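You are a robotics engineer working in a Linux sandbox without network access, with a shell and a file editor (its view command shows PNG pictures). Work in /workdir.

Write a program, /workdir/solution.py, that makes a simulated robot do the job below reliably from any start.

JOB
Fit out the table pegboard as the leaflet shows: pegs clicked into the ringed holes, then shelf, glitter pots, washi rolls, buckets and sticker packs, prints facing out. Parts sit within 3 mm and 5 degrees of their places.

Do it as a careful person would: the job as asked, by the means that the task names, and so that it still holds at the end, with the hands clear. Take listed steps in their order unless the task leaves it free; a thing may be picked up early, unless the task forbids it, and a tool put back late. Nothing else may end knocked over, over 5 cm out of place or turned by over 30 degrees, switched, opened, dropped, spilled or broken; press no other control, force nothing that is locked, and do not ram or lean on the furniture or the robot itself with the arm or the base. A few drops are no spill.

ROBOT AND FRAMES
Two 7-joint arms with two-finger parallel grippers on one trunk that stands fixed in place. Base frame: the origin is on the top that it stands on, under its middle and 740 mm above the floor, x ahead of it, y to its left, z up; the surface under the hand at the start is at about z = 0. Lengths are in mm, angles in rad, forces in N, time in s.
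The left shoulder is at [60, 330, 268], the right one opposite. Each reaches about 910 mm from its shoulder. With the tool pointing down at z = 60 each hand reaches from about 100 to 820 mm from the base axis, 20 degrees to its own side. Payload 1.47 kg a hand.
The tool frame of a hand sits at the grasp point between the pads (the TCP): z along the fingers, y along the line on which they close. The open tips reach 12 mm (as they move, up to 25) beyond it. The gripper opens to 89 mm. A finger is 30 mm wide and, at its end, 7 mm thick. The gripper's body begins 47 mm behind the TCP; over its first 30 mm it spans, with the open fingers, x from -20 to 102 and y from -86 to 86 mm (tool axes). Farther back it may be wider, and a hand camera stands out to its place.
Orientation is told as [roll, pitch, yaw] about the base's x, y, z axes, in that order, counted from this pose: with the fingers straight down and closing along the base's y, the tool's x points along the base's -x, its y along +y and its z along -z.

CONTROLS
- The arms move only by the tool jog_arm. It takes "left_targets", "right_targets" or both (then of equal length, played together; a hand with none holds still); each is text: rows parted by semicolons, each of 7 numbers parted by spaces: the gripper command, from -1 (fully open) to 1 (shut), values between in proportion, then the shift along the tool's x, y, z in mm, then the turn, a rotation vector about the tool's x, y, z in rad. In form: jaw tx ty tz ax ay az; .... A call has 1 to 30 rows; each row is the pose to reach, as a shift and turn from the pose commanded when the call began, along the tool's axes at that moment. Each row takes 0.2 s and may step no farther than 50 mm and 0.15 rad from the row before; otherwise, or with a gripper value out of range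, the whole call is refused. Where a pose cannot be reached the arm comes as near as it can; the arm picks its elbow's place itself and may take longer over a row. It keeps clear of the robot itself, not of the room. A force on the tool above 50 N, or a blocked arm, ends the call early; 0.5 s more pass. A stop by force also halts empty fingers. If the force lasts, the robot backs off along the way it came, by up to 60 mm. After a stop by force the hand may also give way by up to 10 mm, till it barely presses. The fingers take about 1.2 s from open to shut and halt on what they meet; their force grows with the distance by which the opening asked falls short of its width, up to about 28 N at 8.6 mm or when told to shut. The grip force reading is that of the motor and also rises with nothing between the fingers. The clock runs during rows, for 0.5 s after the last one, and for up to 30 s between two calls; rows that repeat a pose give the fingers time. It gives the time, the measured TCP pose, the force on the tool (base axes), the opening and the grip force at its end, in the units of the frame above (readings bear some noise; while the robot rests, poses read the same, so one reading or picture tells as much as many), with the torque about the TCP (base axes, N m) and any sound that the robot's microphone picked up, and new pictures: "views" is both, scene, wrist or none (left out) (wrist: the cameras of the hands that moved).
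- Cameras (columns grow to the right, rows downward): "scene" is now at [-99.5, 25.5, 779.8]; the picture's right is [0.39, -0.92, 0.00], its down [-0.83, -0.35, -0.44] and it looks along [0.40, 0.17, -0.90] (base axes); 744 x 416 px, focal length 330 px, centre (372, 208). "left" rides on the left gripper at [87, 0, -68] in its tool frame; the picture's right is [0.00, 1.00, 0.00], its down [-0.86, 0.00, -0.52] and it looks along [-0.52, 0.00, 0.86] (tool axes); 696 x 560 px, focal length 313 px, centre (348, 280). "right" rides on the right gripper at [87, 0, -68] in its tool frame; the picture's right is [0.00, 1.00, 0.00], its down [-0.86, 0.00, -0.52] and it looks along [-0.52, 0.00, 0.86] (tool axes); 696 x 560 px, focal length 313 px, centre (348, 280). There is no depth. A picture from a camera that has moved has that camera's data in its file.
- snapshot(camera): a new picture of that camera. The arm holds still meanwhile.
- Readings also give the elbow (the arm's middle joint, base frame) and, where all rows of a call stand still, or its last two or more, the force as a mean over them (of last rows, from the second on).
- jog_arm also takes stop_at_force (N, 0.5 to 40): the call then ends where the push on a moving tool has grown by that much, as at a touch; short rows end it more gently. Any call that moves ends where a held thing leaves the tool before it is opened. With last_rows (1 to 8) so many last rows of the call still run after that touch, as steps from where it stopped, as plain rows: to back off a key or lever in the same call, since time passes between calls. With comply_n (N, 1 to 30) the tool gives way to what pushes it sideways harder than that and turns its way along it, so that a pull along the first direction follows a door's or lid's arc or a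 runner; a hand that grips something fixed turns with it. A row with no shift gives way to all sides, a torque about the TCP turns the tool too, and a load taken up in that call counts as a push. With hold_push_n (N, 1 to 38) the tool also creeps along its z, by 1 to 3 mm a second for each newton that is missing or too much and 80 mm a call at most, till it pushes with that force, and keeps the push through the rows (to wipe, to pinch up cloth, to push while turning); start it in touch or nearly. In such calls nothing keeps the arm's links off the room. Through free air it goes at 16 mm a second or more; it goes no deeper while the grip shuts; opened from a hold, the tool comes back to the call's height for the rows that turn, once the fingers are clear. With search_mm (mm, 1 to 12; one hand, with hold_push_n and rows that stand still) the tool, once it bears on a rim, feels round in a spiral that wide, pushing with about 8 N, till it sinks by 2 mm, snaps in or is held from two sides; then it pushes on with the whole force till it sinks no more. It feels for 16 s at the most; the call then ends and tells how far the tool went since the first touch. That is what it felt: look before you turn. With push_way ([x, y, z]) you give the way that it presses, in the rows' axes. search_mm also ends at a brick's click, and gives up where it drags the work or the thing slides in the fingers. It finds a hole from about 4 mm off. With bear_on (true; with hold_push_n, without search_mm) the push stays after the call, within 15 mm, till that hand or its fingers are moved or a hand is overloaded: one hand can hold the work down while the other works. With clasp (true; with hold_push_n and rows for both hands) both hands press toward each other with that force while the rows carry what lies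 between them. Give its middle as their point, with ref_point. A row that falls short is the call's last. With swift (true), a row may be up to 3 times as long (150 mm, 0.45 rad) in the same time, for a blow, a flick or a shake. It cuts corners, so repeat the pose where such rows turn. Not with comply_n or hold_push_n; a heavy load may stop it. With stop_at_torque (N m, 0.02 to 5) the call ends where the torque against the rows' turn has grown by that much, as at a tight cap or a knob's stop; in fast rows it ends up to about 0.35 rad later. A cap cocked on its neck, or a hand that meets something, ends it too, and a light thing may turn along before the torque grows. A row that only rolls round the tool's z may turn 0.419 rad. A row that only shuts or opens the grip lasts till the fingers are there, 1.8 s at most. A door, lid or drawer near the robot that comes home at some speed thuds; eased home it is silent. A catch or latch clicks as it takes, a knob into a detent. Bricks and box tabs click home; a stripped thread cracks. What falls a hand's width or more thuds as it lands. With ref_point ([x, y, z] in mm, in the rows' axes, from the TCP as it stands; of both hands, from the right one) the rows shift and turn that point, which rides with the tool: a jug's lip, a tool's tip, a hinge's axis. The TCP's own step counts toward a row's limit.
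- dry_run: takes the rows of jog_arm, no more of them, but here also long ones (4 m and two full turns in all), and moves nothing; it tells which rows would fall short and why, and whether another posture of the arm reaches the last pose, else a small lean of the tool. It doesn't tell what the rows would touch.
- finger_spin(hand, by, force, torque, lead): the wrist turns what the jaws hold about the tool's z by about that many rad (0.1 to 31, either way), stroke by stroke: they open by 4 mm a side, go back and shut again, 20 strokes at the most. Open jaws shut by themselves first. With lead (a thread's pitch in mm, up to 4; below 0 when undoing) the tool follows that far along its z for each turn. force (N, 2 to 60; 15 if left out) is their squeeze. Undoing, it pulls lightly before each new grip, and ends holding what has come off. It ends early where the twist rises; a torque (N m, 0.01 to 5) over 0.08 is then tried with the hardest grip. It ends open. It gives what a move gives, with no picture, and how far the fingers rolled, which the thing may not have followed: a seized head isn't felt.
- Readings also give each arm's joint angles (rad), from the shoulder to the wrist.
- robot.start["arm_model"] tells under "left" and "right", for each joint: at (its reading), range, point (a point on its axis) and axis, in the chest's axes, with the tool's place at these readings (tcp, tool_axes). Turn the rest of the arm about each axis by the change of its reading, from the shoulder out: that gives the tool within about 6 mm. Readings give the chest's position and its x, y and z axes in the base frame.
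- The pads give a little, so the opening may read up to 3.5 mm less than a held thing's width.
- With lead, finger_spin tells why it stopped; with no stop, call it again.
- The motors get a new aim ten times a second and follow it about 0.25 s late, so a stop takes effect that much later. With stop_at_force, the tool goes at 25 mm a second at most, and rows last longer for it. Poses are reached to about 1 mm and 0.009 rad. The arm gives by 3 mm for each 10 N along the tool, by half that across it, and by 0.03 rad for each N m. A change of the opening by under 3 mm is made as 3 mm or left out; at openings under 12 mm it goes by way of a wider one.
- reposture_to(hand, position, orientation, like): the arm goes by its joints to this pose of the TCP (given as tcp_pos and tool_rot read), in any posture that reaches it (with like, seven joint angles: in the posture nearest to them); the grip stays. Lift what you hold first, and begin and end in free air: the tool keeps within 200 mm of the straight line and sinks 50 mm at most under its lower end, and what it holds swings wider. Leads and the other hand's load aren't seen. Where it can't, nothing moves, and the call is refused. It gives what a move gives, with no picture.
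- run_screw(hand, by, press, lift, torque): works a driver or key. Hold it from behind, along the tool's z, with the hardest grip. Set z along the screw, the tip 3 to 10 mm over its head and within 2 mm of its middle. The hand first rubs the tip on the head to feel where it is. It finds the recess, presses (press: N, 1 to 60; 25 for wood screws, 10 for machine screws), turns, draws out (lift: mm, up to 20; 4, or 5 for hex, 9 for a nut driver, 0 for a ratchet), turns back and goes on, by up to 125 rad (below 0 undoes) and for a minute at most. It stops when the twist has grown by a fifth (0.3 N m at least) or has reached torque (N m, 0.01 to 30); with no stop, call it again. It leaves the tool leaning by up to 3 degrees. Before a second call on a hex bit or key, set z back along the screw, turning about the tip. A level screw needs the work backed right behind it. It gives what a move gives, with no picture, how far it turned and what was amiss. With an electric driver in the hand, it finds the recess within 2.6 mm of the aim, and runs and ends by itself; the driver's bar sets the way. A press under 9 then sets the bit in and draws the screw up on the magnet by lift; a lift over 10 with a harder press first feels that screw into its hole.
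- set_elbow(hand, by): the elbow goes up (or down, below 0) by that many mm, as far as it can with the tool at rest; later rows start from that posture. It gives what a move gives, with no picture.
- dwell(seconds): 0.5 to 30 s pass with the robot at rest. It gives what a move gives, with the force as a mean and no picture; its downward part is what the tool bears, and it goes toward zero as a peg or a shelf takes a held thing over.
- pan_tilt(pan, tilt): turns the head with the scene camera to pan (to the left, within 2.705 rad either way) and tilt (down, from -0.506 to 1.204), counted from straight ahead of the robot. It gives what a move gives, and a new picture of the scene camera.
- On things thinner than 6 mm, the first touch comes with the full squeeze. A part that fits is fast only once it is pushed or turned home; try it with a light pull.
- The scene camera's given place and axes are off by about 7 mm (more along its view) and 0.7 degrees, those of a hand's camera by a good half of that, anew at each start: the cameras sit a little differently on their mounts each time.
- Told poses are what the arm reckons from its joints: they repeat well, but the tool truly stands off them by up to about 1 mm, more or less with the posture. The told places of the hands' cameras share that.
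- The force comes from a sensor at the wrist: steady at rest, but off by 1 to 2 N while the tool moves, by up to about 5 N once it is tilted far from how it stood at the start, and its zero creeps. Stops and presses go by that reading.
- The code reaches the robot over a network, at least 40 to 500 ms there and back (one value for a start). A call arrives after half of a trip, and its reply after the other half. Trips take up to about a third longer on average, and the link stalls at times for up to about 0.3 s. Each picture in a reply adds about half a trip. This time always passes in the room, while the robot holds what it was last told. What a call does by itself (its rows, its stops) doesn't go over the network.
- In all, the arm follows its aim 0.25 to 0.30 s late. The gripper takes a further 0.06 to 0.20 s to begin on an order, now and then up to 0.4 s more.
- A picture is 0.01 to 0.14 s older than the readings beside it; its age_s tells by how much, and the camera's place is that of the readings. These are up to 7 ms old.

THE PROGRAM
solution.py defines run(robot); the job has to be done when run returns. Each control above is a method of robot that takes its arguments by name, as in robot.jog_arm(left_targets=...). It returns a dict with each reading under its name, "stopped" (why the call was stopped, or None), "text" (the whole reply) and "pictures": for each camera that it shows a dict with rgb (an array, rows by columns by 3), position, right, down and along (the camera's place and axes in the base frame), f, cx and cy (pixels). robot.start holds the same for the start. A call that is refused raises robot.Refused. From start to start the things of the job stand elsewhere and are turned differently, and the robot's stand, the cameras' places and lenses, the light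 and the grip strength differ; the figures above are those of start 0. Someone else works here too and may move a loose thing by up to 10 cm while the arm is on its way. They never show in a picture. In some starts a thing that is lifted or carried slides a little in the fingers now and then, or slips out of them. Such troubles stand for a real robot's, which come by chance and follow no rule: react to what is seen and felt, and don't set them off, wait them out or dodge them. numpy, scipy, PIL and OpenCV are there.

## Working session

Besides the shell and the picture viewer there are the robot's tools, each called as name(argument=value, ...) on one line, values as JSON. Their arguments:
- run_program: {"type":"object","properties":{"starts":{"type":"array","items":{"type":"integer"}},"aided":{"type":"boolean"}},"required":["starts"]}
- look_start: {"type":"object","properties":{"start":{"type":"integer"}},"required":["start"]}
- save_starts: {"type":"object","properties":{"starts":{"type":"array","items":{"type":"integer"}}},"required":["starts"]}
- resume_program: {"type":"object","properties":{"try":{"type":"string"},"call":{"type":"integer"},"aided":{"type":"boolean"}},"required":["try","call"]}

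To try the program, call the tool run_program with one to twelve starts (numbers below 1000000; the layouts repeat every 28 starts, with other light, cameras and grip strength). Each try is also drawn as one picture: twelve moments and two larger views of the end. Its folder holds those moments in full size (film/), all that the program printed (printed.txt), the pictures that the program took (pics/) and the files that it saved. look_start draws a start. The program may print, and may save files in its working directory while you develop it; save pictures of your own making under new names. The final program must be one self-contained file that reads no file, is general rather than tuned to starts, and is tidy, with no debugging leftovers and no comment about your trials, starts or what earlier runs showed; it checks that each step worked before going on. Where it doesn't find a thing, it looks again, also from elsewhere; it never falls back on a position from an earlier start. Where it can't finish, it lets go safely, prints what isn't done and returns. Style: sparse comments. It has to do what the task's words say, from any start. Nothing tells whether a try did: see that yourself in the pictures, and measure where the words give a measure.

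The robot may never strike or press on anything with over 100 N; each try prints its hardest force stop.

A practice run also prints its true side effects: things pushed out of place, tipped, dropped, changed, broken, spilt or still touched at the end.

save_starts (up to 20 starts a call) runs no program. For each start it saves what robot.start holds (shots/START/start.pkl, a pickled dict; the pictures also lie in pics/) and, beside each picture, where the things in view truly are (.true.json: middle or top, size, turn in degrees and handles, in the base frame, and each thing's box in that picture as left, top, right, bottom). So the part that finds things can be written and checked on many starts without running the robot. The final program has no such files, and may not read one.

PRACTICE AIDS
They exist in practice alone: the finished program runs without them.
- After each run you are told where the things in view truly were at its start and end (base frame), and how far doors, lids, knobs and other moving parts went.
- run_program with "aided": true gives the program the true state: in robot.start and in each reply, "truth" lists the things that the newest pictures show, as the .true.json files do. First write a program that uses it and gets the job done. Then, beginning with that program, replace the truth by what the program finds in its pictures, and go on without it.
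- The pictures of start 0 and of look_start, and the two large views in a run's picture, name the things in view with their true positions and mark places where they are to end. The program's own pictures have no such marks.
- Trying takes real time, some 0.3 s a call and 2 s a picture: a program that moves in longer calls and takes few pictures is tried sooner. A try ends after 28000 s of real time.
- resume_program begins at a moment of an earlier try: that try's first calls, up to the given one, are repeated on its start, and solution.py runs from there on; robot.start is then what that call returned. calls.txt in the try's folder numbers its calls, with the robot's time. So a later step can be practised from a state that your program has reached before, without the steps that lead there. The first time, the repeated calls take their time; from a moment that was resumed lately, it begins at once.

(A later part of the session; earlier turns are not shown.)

```bash
cd /workdir && cat parts/30_rig.py
```

```text
# ---------------------------------------------------------------- moving

LEVEL_TOOL = np.diag([-1.0, 1.0, -1.0])
COLUMN = {h: drum(shift(SHOULDER[h] * (1, 1, 0) + 165 * Z), 128, 330) for h in HANDS}
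TRUNK = [drum(shift(150 * Z), 96, 300), box(shift((-85, 0, 530)), (230, 90, 660))]
TABLE = box(shift(-100 * Z), (4000, 4000, 200))
CLUTTER = box(shift(-50 * Z), (4000, 4000, 200))
PARK = {h: np.array([1.3 * SIDE[h], -0.15, 0, 1.55, 0, 1.7, 0]) * JOINT_SIGN[h] for h in HANDS}
JOINT_COST = np.array([1.0, 1.2, 0.9, 0.8, 0.6, 0.7, 0.35])
JOINT_SPREAD = np.array([1.0, 0.8, 1.0, 0.8, 1.2, 1.0, 1.2])
JOINT_RANGE = np.maximum(JOINT_LOW + 0.12, [-9, -9, -9, 0.75, -9, -9, -9]), JOINT_HIGH - 0.12
ROOM, TIGHT, STRIDE, TWIST = 20.0, 14.0, 36.0, 0.12
BUMP = 10.0
NO_LOAD = np.zeros((0, 4))
HAND_KEEP_OUT, CAMERA_KEEP_OUT = np.array([[[0, 0, -130, 90.0]], [[92, 0, -78, 88.0]]])
HAND_BULK = np.array([[0, 0, -10, 25], [0, 0, -90, 55], [92, 0, -78, 30], [0, 0, -170, 60], [0, 0, -247, 70]], float)
Move = namedtuple("Move", "cost hand index path first last")


class Rig:
    """The robot together with a model of the room; plans and makes moves that keep clear."""

    def __init__(self, robot):
        self.robot = robot
        self.now = robot.start
        self.solids = {"floors": [TABLE]}
        self.asked = dict.fromkeys(HANDS, FULL_OPEN)
        self.load = dict.fromkeys(HANDS, NO_LOAD)
        self.trail = {hand: [] for hand in HANDS}
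        self.over_table = None
        self.random = np.random.default_rng(0)
        self.clicks = 0

    def call(self, control, **arguments):
        try:
            reply = getattr(self.robot, control)(**arguments)
        except self.robot.Refused as refusal:
            raise Refusal(f"{control} was refused: {refusal}") from None
        self.now = {**self.now, **reply}
        self.clicks += "heard: snap" in reply.get("text", "")
        return reply

    def tool(self, hand):
        T = shift(self.now[hand + "_tcp_pos"])
        T[:3, :3] = Rotation.from_euler("xyz", self.now[hand + "_tool_rot"]).as_matrix() @ LEVEL_TOOL
        return T

    def joints(self, hand):
        return np.array(self.now[hand + "_joint angles"])

    def opening(self, hand):
        return self.now[hand + "_opening"]

    def force(self, hand):
        return np.array(self.now[hand + "_contact_force"])

    def room(self, ignore=()):
        return [solid for name, group in self.solids.items() if name not in ignore for solid in group]

    def tool_balls(self, hand):
        return np.vstack([hand_balls(self.opening(hand)), self.load[hand]])

    def body(self, hand, q=None, balls=None):
        F = links(hand, self.joints(hand) if q is None else q)
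        return np.vstack(arm_balls(F) + [placed(F[3], self.tool_balls(hand) if balls is None else balls)])

    def barred(self, hand, q=None, balls=None):
        """The room that an arm denies the other: the controller keeps a wide berth of the upper arm, which ends at the elbow."""
        q = self.joints(hand) if q is None else q
        return np.vstack([self.body(hand, q, balls), placed(links(hand, q)[0], KEEP_OUT)])

    def hand_room(self, poses, balls, ignore=()):
        """Clearance of the hand at each pose; it may come close to what things stand on."""
        balls = placed(np.asarray(poses), balls)
        room = clearance(balls, self.room((*ignore, "floors")) + TRUNK + list(COLUMN.values()))
        return np.where(clearance(balls, self.solids["floors"]) > 0.4, room, -50)

    def arm_room(self, hand, Q, balls, other=None):
        """Clearance of the links from the room, and of the whole arm from the rest of the robot and from singular postures."""
        F = links(hand, Q)
        upper, fore, wrist = arm_balls(F)
        tool = placed(F[3], balls)
        lower = np.concatenate([fore[..., 2:, :], wrist], -2)
        whole = np.concatenate([upper[..., 2:, :], fore, wrist], -2)
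        least = np.minimum(clearance(whole, self.room() + TRUNK + [COLUMN[OTHER[hand]]]), clearance(fore, [CLUTTER]))
        least = np.minimum(least, np.minimum(clearance(lower, [COLUMN[hand]]) + 12, (nimbleness(hand, Q) - 0.03) * 600))
        least = np.minimum(least, clearance(placed(F[3], HAND_KEEP_OUT), [COLUMN[hand]]))
        least = np.minimum(least, ball_gap(np.concatenate([wrist, tool[..., ::2, :]], -2), upper) + 5)
        least = np.minimum(least, ball_gap(tool[..., ::2, :], fore[..., :4, :]) + 10)
        other = self.barred(OTHER[hand]) if other is None else other
        mine = np.concatenate([whole, tool], -2)
        flat = mine.reshape(-1, 4)
        near = ((other[:, :3] > flat[:, :3].min(0) - 240) & (other[:, :3] < flat[:, :3].max(0) + 240)).all(1)
        if near.any():
            least = np.minimum(least, ball_gap(mine, other[near]) - 5)
        return np.minimum(least, ball_gap(placed(F[3], CAMERA_KEEP_OUT), other[-1:]))

    @staticmethod
    def strain(hand, Q, near):
        """How awkward each posture is, and how far from the posture near."""
        nimble, elbow = nimbleness(hand, Q), links(hand, Q)[1][:, 2, 3]
        return (0.35 * abs(Q - near) @ JOINT_COST + 6 * np.maximum(0.45 - joint_room(Q), 0) + 30 * np.maximum(0.08 - nimble, 0)
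                + np.maximum(480 - elbow, 0) / 120 + 0.6 * np.maximum(abs(Q[:, [0, 2, 4]]) - 1.7, 0).sum(1))

    def posture(self, hand, path, balls, near, other=None):
        """(cost, first posture, last posture) of the best way for the arm to take the tool along a path."""
        path = line(path, 18, 0.1)
        Q = postures(hand, path[-1])
        if not len(Q):
            return None
        cost = self.strain(hand, Q, near)
        order = np.argsort(cost)[:40]
        room = self.arm_room(hand, Q[order], balls, other)
        order, room = order[room > 5], room[room > 5]
        if not len(order):
            return None
        cost = cost[order] + np.maximum(30 - room, 0) / 20
        best = np.argsort(cost)[:8]
        tracks, ok = follow(hand, Q[order[best]], path[::-1])
        ways = [(c + 6 * max(0.3 - joint_room(track).min(), 0) + 60 * max(0.07 - nimbleness(hand, track).min(), 0), track)
                for c, track in zip(cost[best][ok[:, -1]], tracks[ok[:, -1]])]
        ways.sort(key=lambda way: way[0])
        return next(((c, track[-1], track[0]) for c, track in ways if self.arm_room(hand, track, balls, other).min() > 5), None)

    def rate(self, hand, paths, balls, margin, ignore=(), near=None, costs=0.0, other=None):
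        """For each tool path what its tightness costs, and a guess of its whole cost; infinite where it won't do."""
        near = self.joints(hand) if near is None else near
        reach = norm(paths[..., :3, 3] - 247 * paths[..., :3, 2] - SHOULDER[hand], axis=-1)
        index = np.flatnonzero(((reach < 730) & (reach > 140)).all(1))
        tight, guess = np.full((2, len(paths)), np.inf)
        if len(index):
            room = self.hand_room(paths[index], balls, ignore).min(1)
            if other is not None:
                room[ball_gap(placed(paths[index, 0], HAND_BULK), other) < 0] = -50
            tight[index] = np.where(room > margin, np.maximum(margin + 11 - room, 0) / 6 + np.maximum(3 - room, 0), np.inf)
        tight += costs
        for n in np.argsort(tight + np.maximum(reach.max(1) - 520, 0) / 100)[:min(70, np.isfinite(tight).sum())]:
            Q = postures(hand, paths[n, len(paths[n]) // 2], 30)
            if len(Q):
                guess[n] = tight[n] + self.strain(hand, Q, near).min()
        return tight, guess

    def choose(self, hand, paths, balls, margin, ignore=(), near=None, costs=0.0, other=None, tries=5):
        """The best of several tool paths: clear of the room and easy on the arm."""
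        paths, near = np.asarray(paths), self.joints(hand) if near is None else near
        other = self.barred(OTHER[hand]) if other is None else other
        tight, guess = self.rate(hand, paths, balls, margin, ignore, near, costs, other)
        best, failures = None, 0
        for n in np.argsort(guess)[:np.isfinite(guess).sum()]:
            if failures > tries or best and guess[n] > best.cost - 0.15:
                break
            found = self.hand_room(line(paths[n]), balls, ignore).min() > margin and self.posture(hand, paths[n], balls, near, other)
            if not found:
                failures += 1
            elif best is None or tight[n] + found[0] < best.cost:
                best = Move(tight[n] + found[0], hand, n, paths[n], *found[1:])
        return best

    def can_follow(self, hand, path, balls=None, margin=0):
        track, ok = follow(hand, self.joints(hand)[None], line([self.tool(hand)] + list(path), 9))
        return bool(ok[0, -1]) and self.arm_room(hand, track[0], self.tool_balls(hand) if balls is None else balls).min() > margin

    def route(self, hand, goal):
        """A way to the posture goal; a load is carried low and over the table if it can be, and a tight corner is left as it was entered."""
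        for leeway, trail in ([(0, ()), (90, ())] if len(self.load[hand]) else []) + [(1000, ()), (1000, self.trail[hand][:-150:-1])]:
            way = self.connect(hand, goal, leeway, trail)
            if way is not None:
                self.trail[hand] += list(way)
                return way
        raise Trouble("no clear way for the arm")

    def connect(self, hand, goal, leeway, trail):
        """A short clear way through joint space, in small steps: two trees grow from its ends till they meet."""
        start, balls, other = self.joints(hand), self.tool_balls(hand), self.barred(OTHER[hand])
        solids = self.room() + TRUNK + list(COLUMN.values())
        ends = links(hand, np.array([start, goal]))[3]
        corners = np.vstack([ends[:, :3, 3] - 25, ends[:, :3, 3] + (25, 25, 70), self.over_table])

        def room(Q):
            T = links(hand, Q)[3]
            least = np.minimum(clearance(placed(T, balls), solids), self.arm_room(hand, Q, balls, other) + 10)
            inside = (T[:, :3, 3] > corners.min(0) - leeway) & (T[:, :3, 3] < corners.max(0) + leeway)
            return np.where(inside.all(1), least, -50)

        at_ends = np.minimum(room(np.array([start, goal])), ROOM) - 2
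        grain = 0.05 if at_ends.min() > 10 else 0.025

        def reach(a, b):
            """The last clear posture on the line from a to b."""
            Q = np.linspace(a, b, int(abs(a - b) @ JOINT_COST / grain) + 2)
            need = np.minimum(ROOM, np.minimum(at_ends[0] + 25 * abs(Q - start) @ JOINT_COST, at_ends[1] + 25 * abs(Q - goal) @ JOINT_COST))
            for first in range(1, len(Q), 16):
                clear = room(Q[first:first + 16]) >= need[first:first + 16]
                if not clear.all():
                    return Q[max(first + np.argmin(clear) - 3, 0)]
            return b

        def grow(tree, target):
            branch = tree[np.argmin(norm((np.array([branch[-1] for branch in tree]) - target) * JOINT_COST, axis=1))]
            tree.append(branch + [reach(branch[-1], target)])
            return tree[-1][-1]

        trees = [[[start]], [[goal]]]
        for tree, T in zip(trees, ends):
            for way in (Z, -T[:3, 2], Z - X, -X):
                track, ok = follow(hand, tree[0], [shift(unit(way) * d) @ T for d in range(25, 175, 25)])
                for q in track[ok][1::2]:
                    grow(tree, q)
        for q in trail:
            grow(trees[0], q)
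        for n in range(400 if leeway > 100 else 200):
            target = start + (goal - start) * self.random.random() + self.random.normal(0, min(0.2 + n / 60, 1.1), 7) * JOINT_SPREAD
            node = grow(trees[n % 2], np.clip(target, *JOINT_RANGE)) if n else start
            if grow(trees[1 - n % 2], node) is node:
                break
        else:
            return None
        way = (trees[0][-1] if n else [start]) + trees[1][-1][::-1]
        for _ in range(40 * (len(way) > 2)):
            marks = np.r_[0, np.cumsum(norm(np.diff(way, axis=0) * JOINT_COST, axis=1))]
            cut = np.sort(np.clip(self.random.uniform(-0.2, 1.2, 2), 0, 1)) * marks[-1]
            a, b = np.array([np.interp(cut, marks, joint) for joint in np.transpose(way)]).T
            if norm((a - b) * JOINT_COST) < cut[1] - cut[0] - 0.05 and reach(a, b) is b:
                way = [q for q, m in zip(way, marks) if m < cut[0]] + [a, b] + [q for q, m in zip(way, marks) if m > cut[1]]
        return np.vstack([self.steps(hand, a, b) for a, b in zip(way, way[1:]) if abs(a - b).max() > 1e-6] or [goal[None]])

    @staticmethod
    def steps(hand, a, b):
        T = links(hand, np.linspace(a, b, 13))[3]
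        distance, angle = np.max([gap(A, B) for A, B in zip(T, T[1:])], 0) * 12
        return np.linspace(a, b, int(max(distance / STRIDE, angle / TWIST, abs(a - b).max() / 0.16)) + 2)[1:]

    def swing_elbow(self, hand, q):
        T = links(hand, q)[3]
        with warnings.catch_warnings():
            warnings.simplefilter("ignore")
            orientation = Rotation.from_matrix(T[:3, :3] @ LEVEL_TOOL).as_euler("xyz")
        self.call("reposture_to", hand=hand, position=T[:3, 3].tolist(), orientation=orientation.tolist(), like=q.tolist())

    def travel(self, hand, goal, end=None):
        """To the posture goal. The tool goes by rows; where the elbow strays from the plan it is set right."""
        balls, way, troubles = self.tool_balls(hand), self.route(hand, goal), 0
        while len(way):
            path = links(hand, way)[3]
            track, ok = (v[0] for v in follow(hand, self.joints(hand)[None], path))
            stray = unlike(hand, track, way)
            ok &= (stray < 0.55) & (self.arm_room(hand, track, balls) > np.minimum(self.arm_room(hand, way, balls) - 4, 8))
            count = len(way) if ok.all() else int(np.argmin(ok))
            arrives = count == len(way) and stray[-1] < 0.25
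            if count and not arrives:
                space = clearance(placed(path[:count], balls), self.room())
                count = int(np.argmax(np.minimum(space, 90) + 200 * stray[:count])) + 1
            if count == len(way) and end is not None:
                path[-1] = end
            if count:
                self.glide(hand, path[:count], 2 * arrives)
            if arrives:
                break
            try:
                self.swing_elbow(hand, way[max(count - 1, 0)])
                self.expect(hand, path[max(count - 1, 0)])
                astray = unlike(hand, self.joints(hand), way[max(count - 1, 0)]) > 0.3
            except Refusal:
                astray = True
            troubles += astray
            if troubles > 3:
                raise Trouble(f"the {hand} arm does not take the posture")
            way = self.route(hand, goal) if astray else way[max(count, 1):]

    def glide(self, hand, path, rest):
        """Takes the tool along a path, briskly in the open and by feel where it is tight; it backs off from what it meets."""
        poses = np.array([self.tool(hand), *path])
        space = clearance(placed(poses, self.tool_balls(hand)), self.room())
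        tight = np.minimum(space[:-1], space[1:]) < TIGHT
        for leg in np.split(np.arange(len(path)), np.flatnonzero(np.diff(tight)) + 1):
            pace = dict(step=15, stop_at_force=BUMP) if tight[leg[0]] else dict(step=STRIDE + 5)
            stopped = self.jog(hand, path[leg], rest=rest * (leg[-1] == len(path) - 1), **pace)
            if stopped or norm(self.force(hand)) > BUMP + 3 or gap(self.tool(hand), path[leg[-1]])[0] > 20:
                if len(self.load[hand]) and "left the tool" in str(stopped):
                    break
                passed = np.argmin([distance + 100 * angle for distance, angle in map(partial(gap, self.tool(hand)), poses)])
                self.jog(hand, poses[max(passed - 2, 0):max(passed, 1)][::-1], step=10)
                raise Trouble(f"the {hand} arm met something")
        self.expect(hand, path[-1])

    def expect(self, hand, T):
        if not self.now["stopped"] and 4 < gap(self.tool(hand), T)[0] < 20:
            self.jog(hand, [T], step=15, rest=1)
        distance, angle = gap(self.tool(hand), T)
        if self.now["stopped"] or distance > 6 or angle > 0.06:
            raise Trouble(f"the {hand} arm did not get through ({self.now['stopped']})")

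    def parked(self, hand):
        return unlike(hand, self.joints(hand), PARK[hand]) < 0.35

    def park(self, hand):
        if not self.parked(hand):
            self.travel(hand, np.r_[PARK[hand][:6], np.clip(self.joints(hand)[6], -2.2, 2.2)])

    def make_way(self, hand):
        """Parks the other arm, and this one first if it blocks that."""
        try:
            self.park(OTHER[hand])
        except Trouble:
            self.park(hand)
            self.park(OTHER[hand])

    def jog(self, hand, path=(), opening=None, step=25.0, rest=0, **options):
        """Take the tool along straight lines through the poses of path, then rest for some rows."""
        if opening is not None:
            self.asked[hand] = float(np.clip(opening, 0, FULL_OPEN))
        jaw = 1 - 2 * self.asked[hand] / FULL_OPEN
        base = self.tool(hand)
        poses = list(line([base] + list(path), step, TWIST + 0.02)[1:])
        if poses and step > 20:
            poses.insert(-1, blend(([base] + poses)[-2], poses[-1], 0.75))
        poses += (poses[-1:] or [base]) * max(rest, 0 if poses else 1)
        while poses:
            part, poses = [inv(base) @ T for T in poses[:30]], poses[30:]
            rows = ";".join(" ".join(f"{v:.4f}" for v in (jaw, *T[:3, 3], *rotvec_of(T))) for T in part)
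            self.call("jog_arm", **{hand + "_targets": rows}, **options)
            base = base @ part[-1]
            if self.now["stopped"] or gap(self.tool(hand), base)[0] > 20:
                break
        return self.now["stopped"]

    def come_to_rest(self):
        for _ in range(4):
            before = [self.tool(hand) for hand in HANDS]
            self.call("dwell", seconds=0.5)
            if all(d < 0.25 and a < 0.0025 for d, a in map(gap, before, map(self.tool, HANDS))):
                break
```

```bash
cd /workdir && cat parts/60_eyes.py
```

```text
# ---------------------------------------------------------------- looking

SIGHT_TILT = turn(-X * 12 * DEG)
BOARD_SPREAD = np.array([8, 8, 4, 0.002, 0.002, 0.05])


def towards(azimuth, elevation):
    return heading(azimuth * DEG) * np.cos(elevation * DEG) + Z * np.sin(elevation * DEG)


class Eyes:
    """Takes pictures, and knows the board and how the hands' cameras truly sit."""

    def __init__(self, rig):
        self.rig = rig
        self.mount = dict.fromkeys(("scene", *HANDS), np.eye(4))
        self.white = dict.fromkeys(("scene", *HANDS))
        self.told = {}
        for hand in HANDS:
            picture = rig.now["pictures"][hand]
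            self.told[hand] = inv(rig.tool(hand)) @ frame(picture["position"], picture["along"], np.array(picture["right"], float))
        self.board, self.sightings = None, []

    def view(self, camera, picture=None):
        if picture is None:
            self.rig.come_to_rest()
            picture = self.rig.call("snapshot", camera=camera)["pictures"][camera]
        body = np.vstack([self.rig.body(hand, balls=hand_balls(self.rig.opening(hand))) for hand in HANDS])
        return View(picture, camera, self.mount[camera], self.white[camera], body)

    def aim(self, hand, target, eyes, costs=0.0, rolls=range(0, 360, 45), opening=None):
        """The easiest move that shows the target to the hand's camera from one of the given places."""
        paths, prices = [], []
        for eye, cost in zip(eyes, np.zeros(len(eyes)) + costs):
            upright = frame(eye, target - eye, np.cross(target - eye, Z + 0.01 * X))
            for roll in rolls:
                paths.append([upright @ turn(Z * roll * DEG) @ SIGHT_TILT @ inv(self.told[hand])])
                prices.append(cost)
        return self.rig.choose(hand, paths, hand_balls(opening or self.rig.opening(hand)), 25, costs=np.array(prices))

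    def look(self, move, opening=0):
        if move is None:
            raise Trouble("no place to look from")
        self.rig.travel(move.hand, move.first, move.path[0])
        if self.rig.opening(move.hand) < opening - 10:
            self.rig.jog(move.hand, opening=opening)
        return self.view(move.hand)

    def look_from(self, target, elevations, distance=340.0, azimuths=range(0, 360, 30), hands=None, unlike=()):
        """A picture of a spot by the hand that is nearer to it: unhindered, from a side unlike some views', best from the first elevation."""
        rig, options = self.rig, list(itertools.product(azimuths, elevations))
        ways = np.array([towards(*option) for option in options])
        spots = target + np.vstack([10 * Z, 10 * Z + 25 * ring_of(4)])
        hidden = cast(spots[:, None], ways, rig.room(("floors", "unknown")) + TRUNK + list(COLUMN.values()))
        costs = abs(elevations[0] - np.array(options)[:, 1]) / 20 + 6 * ((hidden > 0) & (hidden < distance)).mean(0)
        for view in unlike:
            costs += 25 * np.maximum(ways @ unit(view.pose[:3, 3] - target) - 0.75, 0)
        for hand in hands or sorted(HANDS, key=lambda h: norm(SHOULDER[h] - target) - 120 * rig.parked(OTHER[h])):
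            try:
                rig.make_way(hand)
                return self.look(self.aim(hand, target, target + ways * distance, costs, opening=FULL_OPEN), FULL_OPEN)
            except Trouble:
                continue
        return None

    def look_beside(self, hand):
        """A second picture from a short way to the side, for depth."""
        rig, tool = self.rig, self.rig.tool(hand)
        sides = sorted((1, -1), key=lambda s: s * tool[0, 1])
        for side, (aside, up) in itertools.product(sides, ((80, 0), (80, 35), (55, 0), (55, 50))):
            T = shift(up * Z) @ tool @ shift(side * aside * Y)
            if rig.hand_room(line([tool, T])[2:], rig.tool_balls(hand)).min() > 10 and rig.can_follow(hand, [T]):
                rig.jog(hand, [T])
                view = self.view(hand)
                rig.jog(hand, [tool])
                return view
        return None

    def look_across(self, hand, points, hiders):
        """A picture, by the other hand, of points that lie at this hand's fingers."""
        rig, target = self.rig, points.mean(0)
        ways = np.array([towards(a, e) for a in range(116, 245, 16) for e in (12, 26, 40, 54, 68)])
        rays = columns((points[:, None] + ways[:, None, None] * np.r_[8:60:7, 60:230:20][:, None]).reshape(-1, 3), 0)
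        rays = rays.reshape(len(ways), len(points), -1, 4)
        body = rig.body(hand, balls=hand_balls(rig.opening(hand)))
        hidden = np.array([np.minimum(ball_gap(some, body) - 3, clearance(some, hiders)) < 0 for some in rays]).mean(1)
        costs = 5 * hidden + 5 * np.maximum(0.65 - abs(ways @ rig.tool(hand)[:3, 1]), 0)
        nearness = ways @ unit(SHOULDER[OTHER[hand]] - target)
        for chosen in (costs < costs.min() + 3, (hidden < 0.6) & (nearness > np.median(nearness)), hidden < 0.6):
            options = list(itertools.product(np.flatnonzero(chosen), (230, 320, 430)))
            try:
                if options:
                    return self.look(self.aim(OTHER[hand], target, [target + ways[n] * d for n, d in options], [costs[n] + d / 120 for n, d in options]))
            except Trouble:
                continue
        return None

    def put_board(self, pose):
        self.board = pose
        self.rig.over_table = apply(pose, OVER_TABLE)
        self.rig.solids["board"], self.rig.solids["feet"] = BOARD.at(pose)[:1], BOARD.at(pose)[1:]
        self.rig.solids["surroundings"] = [(pose @ T, half, False) for T, half, _ in (BACK_WALL, LEAFLET, CLOTHES)]

    def find_board(self):
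        seeds = spread_over(np.arange(440, 700, 8), np.arange(-400, 600, 8), [LOWEST_ROW], np.array([-8, 0, 8]) * DEG)
        picture = self.rig.now["pictures"]["scene"]
        for pan in (0.0, 0.4, -0.4, None):
            likely, pose = locate(BOARD_AFAR, "yellow", seeds, [self.view("scene", picture)], BOARD_SPREAD)[0]
            if likely > 0.4:
                pose[2, 3] = LOWEST_ROW
                return self.put_board(pose)
            if pan is None:
                raise Trouble("the pegboard was not found")
            picture = self.rig.call("pan_tilt", pan=pan, tilt=1.0)["pictures"]["scene"]

    def sight(self, view, guess=None, hiders=()):
        """Where a hand's view shows the board. Each good sighting betters the board's pose and the cameras' mounts."""
        guess = self.board if guess is None else guess
        holes = apply(guess, HOLES)
        seen = view.sees(holes) & (unit(holes - view.pose[:3, 3]) @ guess[:3, 0] > 0.25) & ~view.covered(holes, hiders)
        if seen.sum() < 5:
            return None
        pose = fit(BOARD, guess, [view], (3, 3, 3, 0.01, 0.01, 0.01), guess, (3, 2, 1.2, 0.8, 0.8), hiders)
        if likeness(BOARD, None, pose[None], [view], True, hiders)[0] < 0.45:
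            return None
        in_camera = inv(view.pose) @ pose
        focus = np.average(HOLES[seen], 0, norm(holes[seen] - view.pose[:3, 3], axis=1) ** -4)
        self.sightings.append((view.camera, view.told, in_camera, focus))
        self.calibrate()
        view.pose = view.told @ self.mount[view.camera]
        return view.pose @ in_camera

    def anchor(self, view, hiders):
        """Sets a view right by the board that it shows; returns what takes true poses to those that its arm tells."""
        board = self.sight(view, hiders=hiders)
        error = np.eye(4) if board is None else board @ inv(self.board)
        view.pose = inv(error) @ view.pose
        return error

    def calibrate(self):
        start = shift((*self.board[:2, 3], LOWEST_ROW))
        sigma = np.r_[200, 200, 0.3, 0.0005, 0.0005, 0.1, np.tile([2.5, 2.5, 3.5, 0.005, 0.005, 0.005], 2)]

        def unpack(x):
            board, left, right = map(nudge, (x * sigma).reshape(3, 6))
            return start @ board, {"left": left, "right": right}

        def misses(x):
            board, mount = unpack(x)
            errors = np.array([inv(board) @ told @ mount[hand] @ in_camera for hand, told, in_camera, _ in self.sightings])
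            shifts = [apply(error, focus) - focus for error, (*_, focus) in zip(errors, self.sightings)]
            return np.r_[np.ravel(shifts) / 0.6, rotvec_of(errors).ravel() / 0.002, x]

        board, mount = unpack(least_squares(misses, np.zeros(18), loss="soft_l1", f_scale=2, x_scale="jac", ftol=1e-4).x)
        self.put_board(board)
        self.mount.update(mount)

    def pin_board(self, view):
        """(likeness, pose) of the board in a close view; the rings tell which column is which."""
        seeds = self.board @ spread_over(np.arange(-32, 33, 4), np.arange(-168, 169, 4), np.arange(-15, 16, 5), [0])
        pose = locate(BOARD, None, seeds, [view], (4, 4, 4, 0.01, 0.01, 0.02))[0][1]
        poses = np.array([fit(BOARD, pose @ shift(n * PITCH * Y), [view], (3, 3, 3, 0.01, 0.01, 0.01)) for n in range(-3, 4)])
        scores = likeness(BOARD, None, poses, [view])
        return scores.max(), poses[scores.argmax()]

    def study_board(self, hand):
        """Looks at the board from unlike poses, and takes white from its stripes."""
        target = apply(self.board, hole(3, 1.4))
        target[1] += np.clip(SHOULDER[hand][1] - target[1], -90, 90)
        shades, views = [], []
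        for azimuth, elevation, rolls in ((215, 25, (-70, -90)), (180, 40, (0, 180)), (145, 25, (70, 90)), (180, 25, (0, 45, -45)), (180, 55, (0, 180))):
            options = list(itertools.product((0, 15, -15, 30, -30, 50, -50), (0, 15, 30), (260, 330, 420)))
            eyes = [target + towards(azimuth + a, elevation + e) * d for a, e, d in options]
            costs = [abs(a) / 15 + e / 20 + (d - 260) / 100 for a, e, d in options]
            try:
                view = self.look(self.aim(hand, target, eyes, costs, rolls))
            except Trouble:
                continue
            likely, pose = self.pin_board(view)
            if gap(pose, self.board)[0] > PITCH / 2 and self.sightings:
                if len(self.sightings) > 1 or likely < 0.6:
                    continue
                self.sightings = []
            pose = self.sight(view, pose)
            if pose is not None:
                views.append(view.sketch())
                spots = apply(pose, BOARD.patches["white"][:, :3])
                shades.append(sample(view.rgb, view.pixels(apply(inv(view.pose), spots[view.sees(spots)]))))
            if len(shades) == 3:
                break
        if not shades:
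            raise Trouble(f"the {hand} camera does not see the pegboard")
        self.white[hand] = np.median(np.vstack(shades), 0)
        return views
```

```bash
cd /workdir && cat parts/70_stock.py
```

```text
# ---------------------------------------------------------------- what lies where

class Thing:
    """Something on the table. A part has a place: its pose on the board, or on the shelf for a pot."""

    def __init__(self, name, kind, colour=None, place=None, needs=()):
        self.name, self.kind, self.colour, self.place, self.needs = name, kind, colour, place, needs
        self.pose = self.last_seen = self.socket = None
        self.fallen = self.hung = self.done = False
        self.misses = self.mends = self.searches = self.shifts = self.troubles = 0
        self.doubted = []
        self.trouble = "what it rests on is not in place"


def leaflet():
    """The parts, step by step."""
    def on(column, row, out, up, pose):
        return shift(hole(column, row) + (-out, 0, up)) @ pose

    across = turn(-Z * np.pi / 2)
    pegs = {ring: Thing(f"peg {n + 1}", PEG, "wood", on(*ring, PEG_OUT - 42.5, 0, OUT_OF_BOARD)) for n, ring in enumerate(RINGED)}
    shelf = Thing("shelf", SHELF, "wood", on(1, 2, 32, 9.5, across), [pegs[0, 2], pegs[2, 2]])
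    pots = [Thing(f"{colour} pot", POT, colour, shift((x, 0, 24.5)), [shelf]) for colour, x in (("gold", -60), ("pink", 0), ("blue", 60))]
    rolls = [Thing(f"{colour} roll", ROLL, colour, on(n, 0, 32.5, -8.8, OUT_OF_BOARD), [pegs[n, 0]])
             for n, colour in enumerate(("black", "pink", "teal"))]
    buckets = [Thing(f"{colour} bucket", BUCKET, colour, on(n, 1, 44.3, -39, across), [pegs[n, 1]]) for colour, n in (("teal", 4), ("red", 6))]
    packs = [Thing(f"{name} pack", PACK, colour, on(n, 3, 29.7, -35.5, across), [pegs[n, 3]])
             for name, colour, n in (("star", "black", 4), ("dot", "white", 6))]
    return [*pegs.values(), shelf, *pots, *rolls, *buckets, *packs]


PEG_OUT, BLOCK_SURE, IN_SIGHT = 66.6, 0.5, 0.45
RESTING = np.array([4, 4, 0.3, 0.006, 0.006, 0.1])
LEANING = np.array([4, 4, 2.5, 0.04, 0.04, 0.1])
FALLEN = np.array([4, 4, 3, 0.08, 0.08, 0.1])


class Stock:
    """Finds the things on the table and keeps the model of the room up to date."""

    def __init__(self, rig, eyes):
        self.rig, self.eyes = rig, eyes
        self.trays = self.peg_tray, self.rack_tray = Thing("peg tray", PEG_TRAY, "wood"), Thing("rack tray", RACK_TRAY, "wood")
        self.parts, self.first_views = leaflet(), []
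        self.shelf = self.of(SHELF)[0]
        for peg, socket in zip(self.of(PEG), SOCKETS):
            peg.socket = socket

    def of(self, kind):
        return [part for part in self.parts if part.kind is kind]

    def in_block(self):
        return [part for part in self.parts if part.socket is not None]

    def hemmed_in(self, part):
        """Whether a part has fallen among the pegs that stand in the block."""
        return part.fallen and part.pose is not None and any(peg.pose is not None and gap(peg.pose, part.pose)[0] < 70 for peg in self.in_block())

    def pressable(self, part):
        """Whether a peg stands straight in its hole, and has not just been pressed twice in vain."""
        return part.kind is PEG and part.mends % 3 < 2 and gap(part.pose, self.goal(part))[1] < 5 * DEG

    def goal(self, part):
        if part.kind is POT:
            return (self.shelf.pose if self.shelf.hung else self.goal(self.shelf)) @ part.place
        return self.eyes.board @ part.place

    def note(self, thing, pose):
        """Records where a thing is; None for one that is in the hand or lost."""
        thing.pose = pose
        thing.last_seen = thing.last_seen if pose is None else pose[:3, 3]
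        self.rig.solids[thing.name] = [] if pose is None else thing.kind.at(pose)
        self.rig.solids["floors"] = [TABLE] + [box(t.pose, (*TRAY_INSIDE * 2, TRAY_FLOOR * 2)) for t in self.trays if t.pose is not None]
        if thing is self.peg_tray:
            for peg in self.in_block():
                self.note(peg, None if pose is None else pose @ peg.socket)

    def doubt(self, part):
        """What was taken for a fallen or troublesome part may be something else, and a socket may be empty."""
        if part.fallen or part.troubles > 2:
            part.doubted.append(part.pose[:3, 3])
            part.socket = None
            self.note(part, None)

    def floor(self, points):
        height = np.zeros(len(points))
        for tray in self.trays:
            if tray.pose is not None:
                height[(abs(apply(inv(tray.pose), points)[:, :2]) < TRAY_INSIDE).all(1)] = TRAY_FLOOR
        if self.peg_tray.pose is not None:
            height[(abs(apply(inv(self.peg_tray.pose @ BLOCK), points)[:, :2]) < 60).all(1)] = BLOCK_TOP
        return height

    def hiders(self, *things):
        """What may stand between a camera and the things; only one that has fallen gets behind a tray's parts or the board."""
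        low = () if any(thing.fallen for thing in things) else ("board", "feet", *(tray.name for tray in self.trays))
        return self.rig.room(("floors", "surroundings", "unknown", *low, *(thing.name for thing in things)))

    def spots(self, spacing, around=None, radius=None):
        """A grid over the top in front of the board, off the robot and the fixed things."""
        points = np.array(list(itertools.product(np.arange(-630, 0, spacing), np.arange(-640, 570, spacing), [-LOWEST_ROW])))
        points = apply(self.eyes.board, points)
        keep = points[:, 0] > -60
        if around is not None:
            keep &= norm(points[:, :2] - around[:2], axis=1) < radius
        fixed = TRUNK[:1] + list(COLUMN.values()) + self.rig.solids["surroundings"]
        return points[keep & (clearance(columns(points + 20 * Z, 0)[:, None], fixed) > 0)]

    def seeds(self, thing, around=None, radius=None):
        """The poses in which a thing may stand."""
        kind, special = thing.kind, []
        if kind is PACK and self.rack_tray.pose is not None:
            leans = [turn(Z * yaw) @ turn(-X * 7 * DEG) @ shift(47.5 * Z) for yaw in (0, np.pi)]
            special = [self.rack_tray.pose @ RACK @ shift((x, y, 0)) @ T for x in range(-80, 81, 4) for y in (-3, 0, 3) for T in leans]
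        if kind is PEG and self.peg_tray.pose is not None:
            special = [self.peg_tray.pose @ socket @ T for socket in SOCKETS for T in ASKEW if not any(socket is peg.socket for peg in self.in_block())]
        rests, points = np.reshape(kind.rests, (-1, 4, 4)), self.spots(kind.spacing, around, radius)
        if thing not in self.trays and len(points):
            points[:, 2] = self.floor(points)
            points = points[clearance(columns(points + 14 * Z, 0)[:, None], self.hiders(thing)) > 0]
        poses = np.tile(rests, (len(points), 1, 1))
        poses[:, :3, 3] += np.repeat(points, len(rests), 0)
        return np.vstack([poses, np.reshape(special, (-1, 4, 4))])

    @staticmethod
    def spread(thing):
        return FALLEN if thing.fallen else LEANING if thing.kind in (SHELF, PACK) else RESTING

    def matches(self, thing, seeds, views, count):
        """(likeness, how much of it is in sight, pose) for the best fits of a thing near the seeds."""
        kind, hiders, spread = thing.kind, self.hiders(thing), self.spread(thing)
        for likely, pose in locate(kind, thing.colour, seeds, views, spread, hiders, count) if len(seeds) and views else []:
            if kind is BUCKET:
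                likely, pose = relocate(kind, thing.colour, swivelled(kind, pose, views, hiders, 90), views, spread / 2, solids=hiders)
            if self.has_room(thing, pose):
                yield likely, sum(view.outline_match(kind, pose[None], hiders)[1, 0] for view in views), pose

    def find(self, thing, views, around=None, radius=None, surer=0.0):
        """Looks for a standing thing in the views; notes it and says so where it is found."""
        for likely, seen, pose in self.matches(thing, self.seeds(thing, around, radius), views, 3):
            if likely > thing.kind.sure + surer and seen > IN_SIGHT:
                self.note(thing, pose)
                return True
        return False

    def has_room(self, thing, pose):
        solids = self.rig.room(("floors", "surroundings", "unknown", thing.name, *(tray.name for tray in self.trays)))
        return thing in self.trays or thing.kind is PACK and thing.fallen or (clearance(placed(pose, thing.kind.load * (1, 1, 1, 0.4))[:, None], solids) < 0).mean() < 0.25

    def missing(self):
        things = [*self.trays, self.shelf, *self.of(ROLL), *self.of(BUCKET), *self.of(POT), *self.of(PACK)]
        return [thing for thing in things if thing.pose is None]

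    def sweep(self, things, views, looks):
        """Looks over more and more of the table till the things are found."""
        unseen = self.spots(50)
        for look in range(looks + 1):
            things = [thing for thing in things if not self.find(thing, views)]
            if not things or look == looks:
                break
            shown = sum(view.sees(unseen) / np.maximum(norm(unseen - view.pose[:3, 3], axis=1) / 400, 1) ** 4 for view in views)
            need = np.exp(-2 * shown - (norm(apply(inv(self.eyes.board), unseen)[:, :2] + (300, 0), axis=1) / 520) ** 4)
            target = unseen[(np.exp(-(norm(unseen[:, None] - unseen, axis=2) / 110) ** 2) @ need).argmax()]
            view = self.eyes.look_from(target, (70, 55, 88))
            views += filter(None, [view])
            unseen = unseen if view else unseen[norm(unseen - target, axis=1) > 120]

    def survey(self):
        rig, eyes = self.rig, self.eyes
        eyes.find_board()
        rig.solids["unknown"] = [box(shift((400, 0, 0)), (900, 3000, 230))]
        views = []
        for hand in ("right", "left"):
            rig.make_way(hand)
            self.first_views += eyes.study_board(hand)
            for out in (190, 400):
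                target = apply(eyes.board, (-out, 260 * SIDE[hand], 15 - LOWEST_ROW))
                views += filter(None, [eyes.look_from(target, (88, 75, 62), hands=[hand])])
        for view in views + self.first_views:
            view.pose = view.told @ eyes.mount[view.camera]
        self.sweep(self.missing(), views, 5)
        self.first_views += [view.sketch() for view in views]
        del rig.solids["unknown"]

    def seek(self, thing):
        """Looks for a lost thing, or for the tray of a peg that is not in its socket."""
        thing = thing if thing.socket is None else self.peg_tray
        self.note(thing, None)
        if thing.searches < 3 and thing in self.trays:
            views = [self.eyes.look_from(thing.last_seen, elevations) for elevations in ((88, 75, 62), (55, 45, 65)) if thing.last_seen is not None]
            self.sweep([thing], list(filter(None, views)), 5)
        elif thing.searches < 3:
            thing.fallen = True
            self.note(thing, Hunt(self, thing).run())
        if thing.pose is None:
            thing.searches += 1
            raise Impasse("it is not to be found")
        if thing.kind is PEG and self.peg_tray.pose is not None:
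            thing.socket = next((s for s in SOCKETS if norm((self.peg_tray.pose @ s - thing.pose)[:3, 3]) < 6), None)
            thing.fallen = thing.socket is None

    def review(self, views, closely=False):
        """Looks afresh for the loose things that the views should show well, but do not; closely, it fits the others anew."""
        for thing in (*self.trays, *self.parts):
            if thing.pose is None or thing.hung or thing.socket is not None:
                continue
            kind, hiders, points, before = thing.kind, self.hiders(thing), apply(thing.pose, thing.kind.edges[::2, :3]), thing.pose
            shares = [(view.sees(points) & ~view.covered(points, hiders)).mean() * (norm((view.pose - before)[:3, 3]) < 380) for view in views]
            good = [view for view, share in zip(views, shares) if share > (0.4 if closely else 0.8)]
            was = likeness(kind, thing.colour, before[None], good, True, hiders)[0] if good else 1
            if good and (closely or was < 0.4):
                likely, pose = relocate(kind, thing.colour, before, good, self.spread(thing), solids=hiders, count=400)
                if likely > max(was + 0.04, kind.sure + 0.05):
                    self.note(thing, pose)
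                elif likely < 0.4 and max(shares) > 0.8 and not self.find(thing, views, before[:3, 3], 170, 0.1 * (kind is not POT)) and thing not in self.trays:
                    self.note(thing, None)
                    fallen, thing.fallen = thing.fallen, True
                    lead = max(Hunt(self, thing, views).leads(), default=NO_LEAD)
                    thing.fallen, pose = (True, lead.pose) if lead.merit > kind.sure + 0.12 else (fallen, before)
                    self.note(thing, pose)

    def confirm_block(self, views):
        sockets = [inv(BLOCK) @ peg.socket for peg in self.in_block()]
        whole = Shape([rectangle(120, 120, BLOCK_TOP, 14)] + [moved(T, PEG.edges[:14]) for T in sockets],
                      {"wood": np.vstack([moved(T, PEG.patches["own"][6:]) for T in sockets])},
                      tubes=[np.c_[apply(T, PEG.tubes[3:, :3]), PEG.tubes[3:, 3:]] for T in sockets])
        likely, pose = relocate(whole, None, self.peg_tray.pose @ BLOCK, views, (2.5, 2.5, 0.4, 0.004, 0.004, 0.02),
                                solids=self.hiders(*self.in_block()))
        if likely > BLOCK_SURE:
            self.note(self.peg_tray, pose @ inv(BLOCK))
        return likely > BLOCK_SURE

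    def levelled(self, part, likely, pose, views):
        """The pose of a fallen part, set flat on the floor where the views allow it."""
        kind, hiders, pose = part.kind, self.hiders(part), part.kind.squared(pose)
        rest = max((T for stand in kind.stands for T in stand @ kind.twins), key=lambda T: T[2, :3] @ pose[2, :3])
        flat = turn(np.cross(pose[:3, :3] @ rest[2, :3], Z)) @ pose
        flat[:3, 3] = *pose[:2, 3], self.floor(pose[None, :3, 3])[0] + rest[2, 3]
        if rest[2, :3] @ pose[2, :3] < np.cos(6 * DEG) or abs(flat - pose)[2, 3] > 3:
            return pose
        flat = fit(kind, flat, views, RESTING * (0.5, 0.5, 0.3, 0.2, 0.2, 0.4), reaches=(2, 1.2, 0.8, 0.8), solids=hiders)
        return flat if likeness(kind, part.colour, flat[None], views, True, hiders)[0] > likely - 0.04 else pose

    def confirm(self, part, views):
        """Fits a loose part afresh in close views; False where it is not there."""
        if part.socket is not None:
            return self.confirm_block(views)
        likely, pose = relocate(part.kind, part.colour, part.pose, views, self.spread(part) * 0.6, solids=self.hiders(part))
        there = likely > min(part.kind.sure - 0.1, 0.5)
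        if there:
            self.note(part, self.levelled(part, likely, pose, views) if part.fallen else pose)
        return there

    def orient(self, pot):
        """Looks closely at a fallen pot, from side after side, till it is clear which end is the lid."""
        axis, views = pot.pose[:3, 2], []
        for side in (0, 180, 90, 270, 0):
            azimuths = np.arctan2(axis[1], axis[0]) / DEG + side + np.arange(-60, 61, 20)
            looks = (self.eyes.look_from(pot.pose[:3, 3], (42, 55, 70), distance, azimuths, unlike=views) for distance in (140, 200))
            views += itertools.islice(filter(None, looks), 1)
            if len(views) > 1 and not self.confirm(pot, views):
                return
            evidence = 0.3 * pot.pose[2, 2] + sum(lid_evidence(view, pot.pose, self.hiders(pot)) for view in views)
            if abs(evidence) > 2:
                break
        if evidence < 0:
            self.note(pot, pot.pose @ OVER)
```

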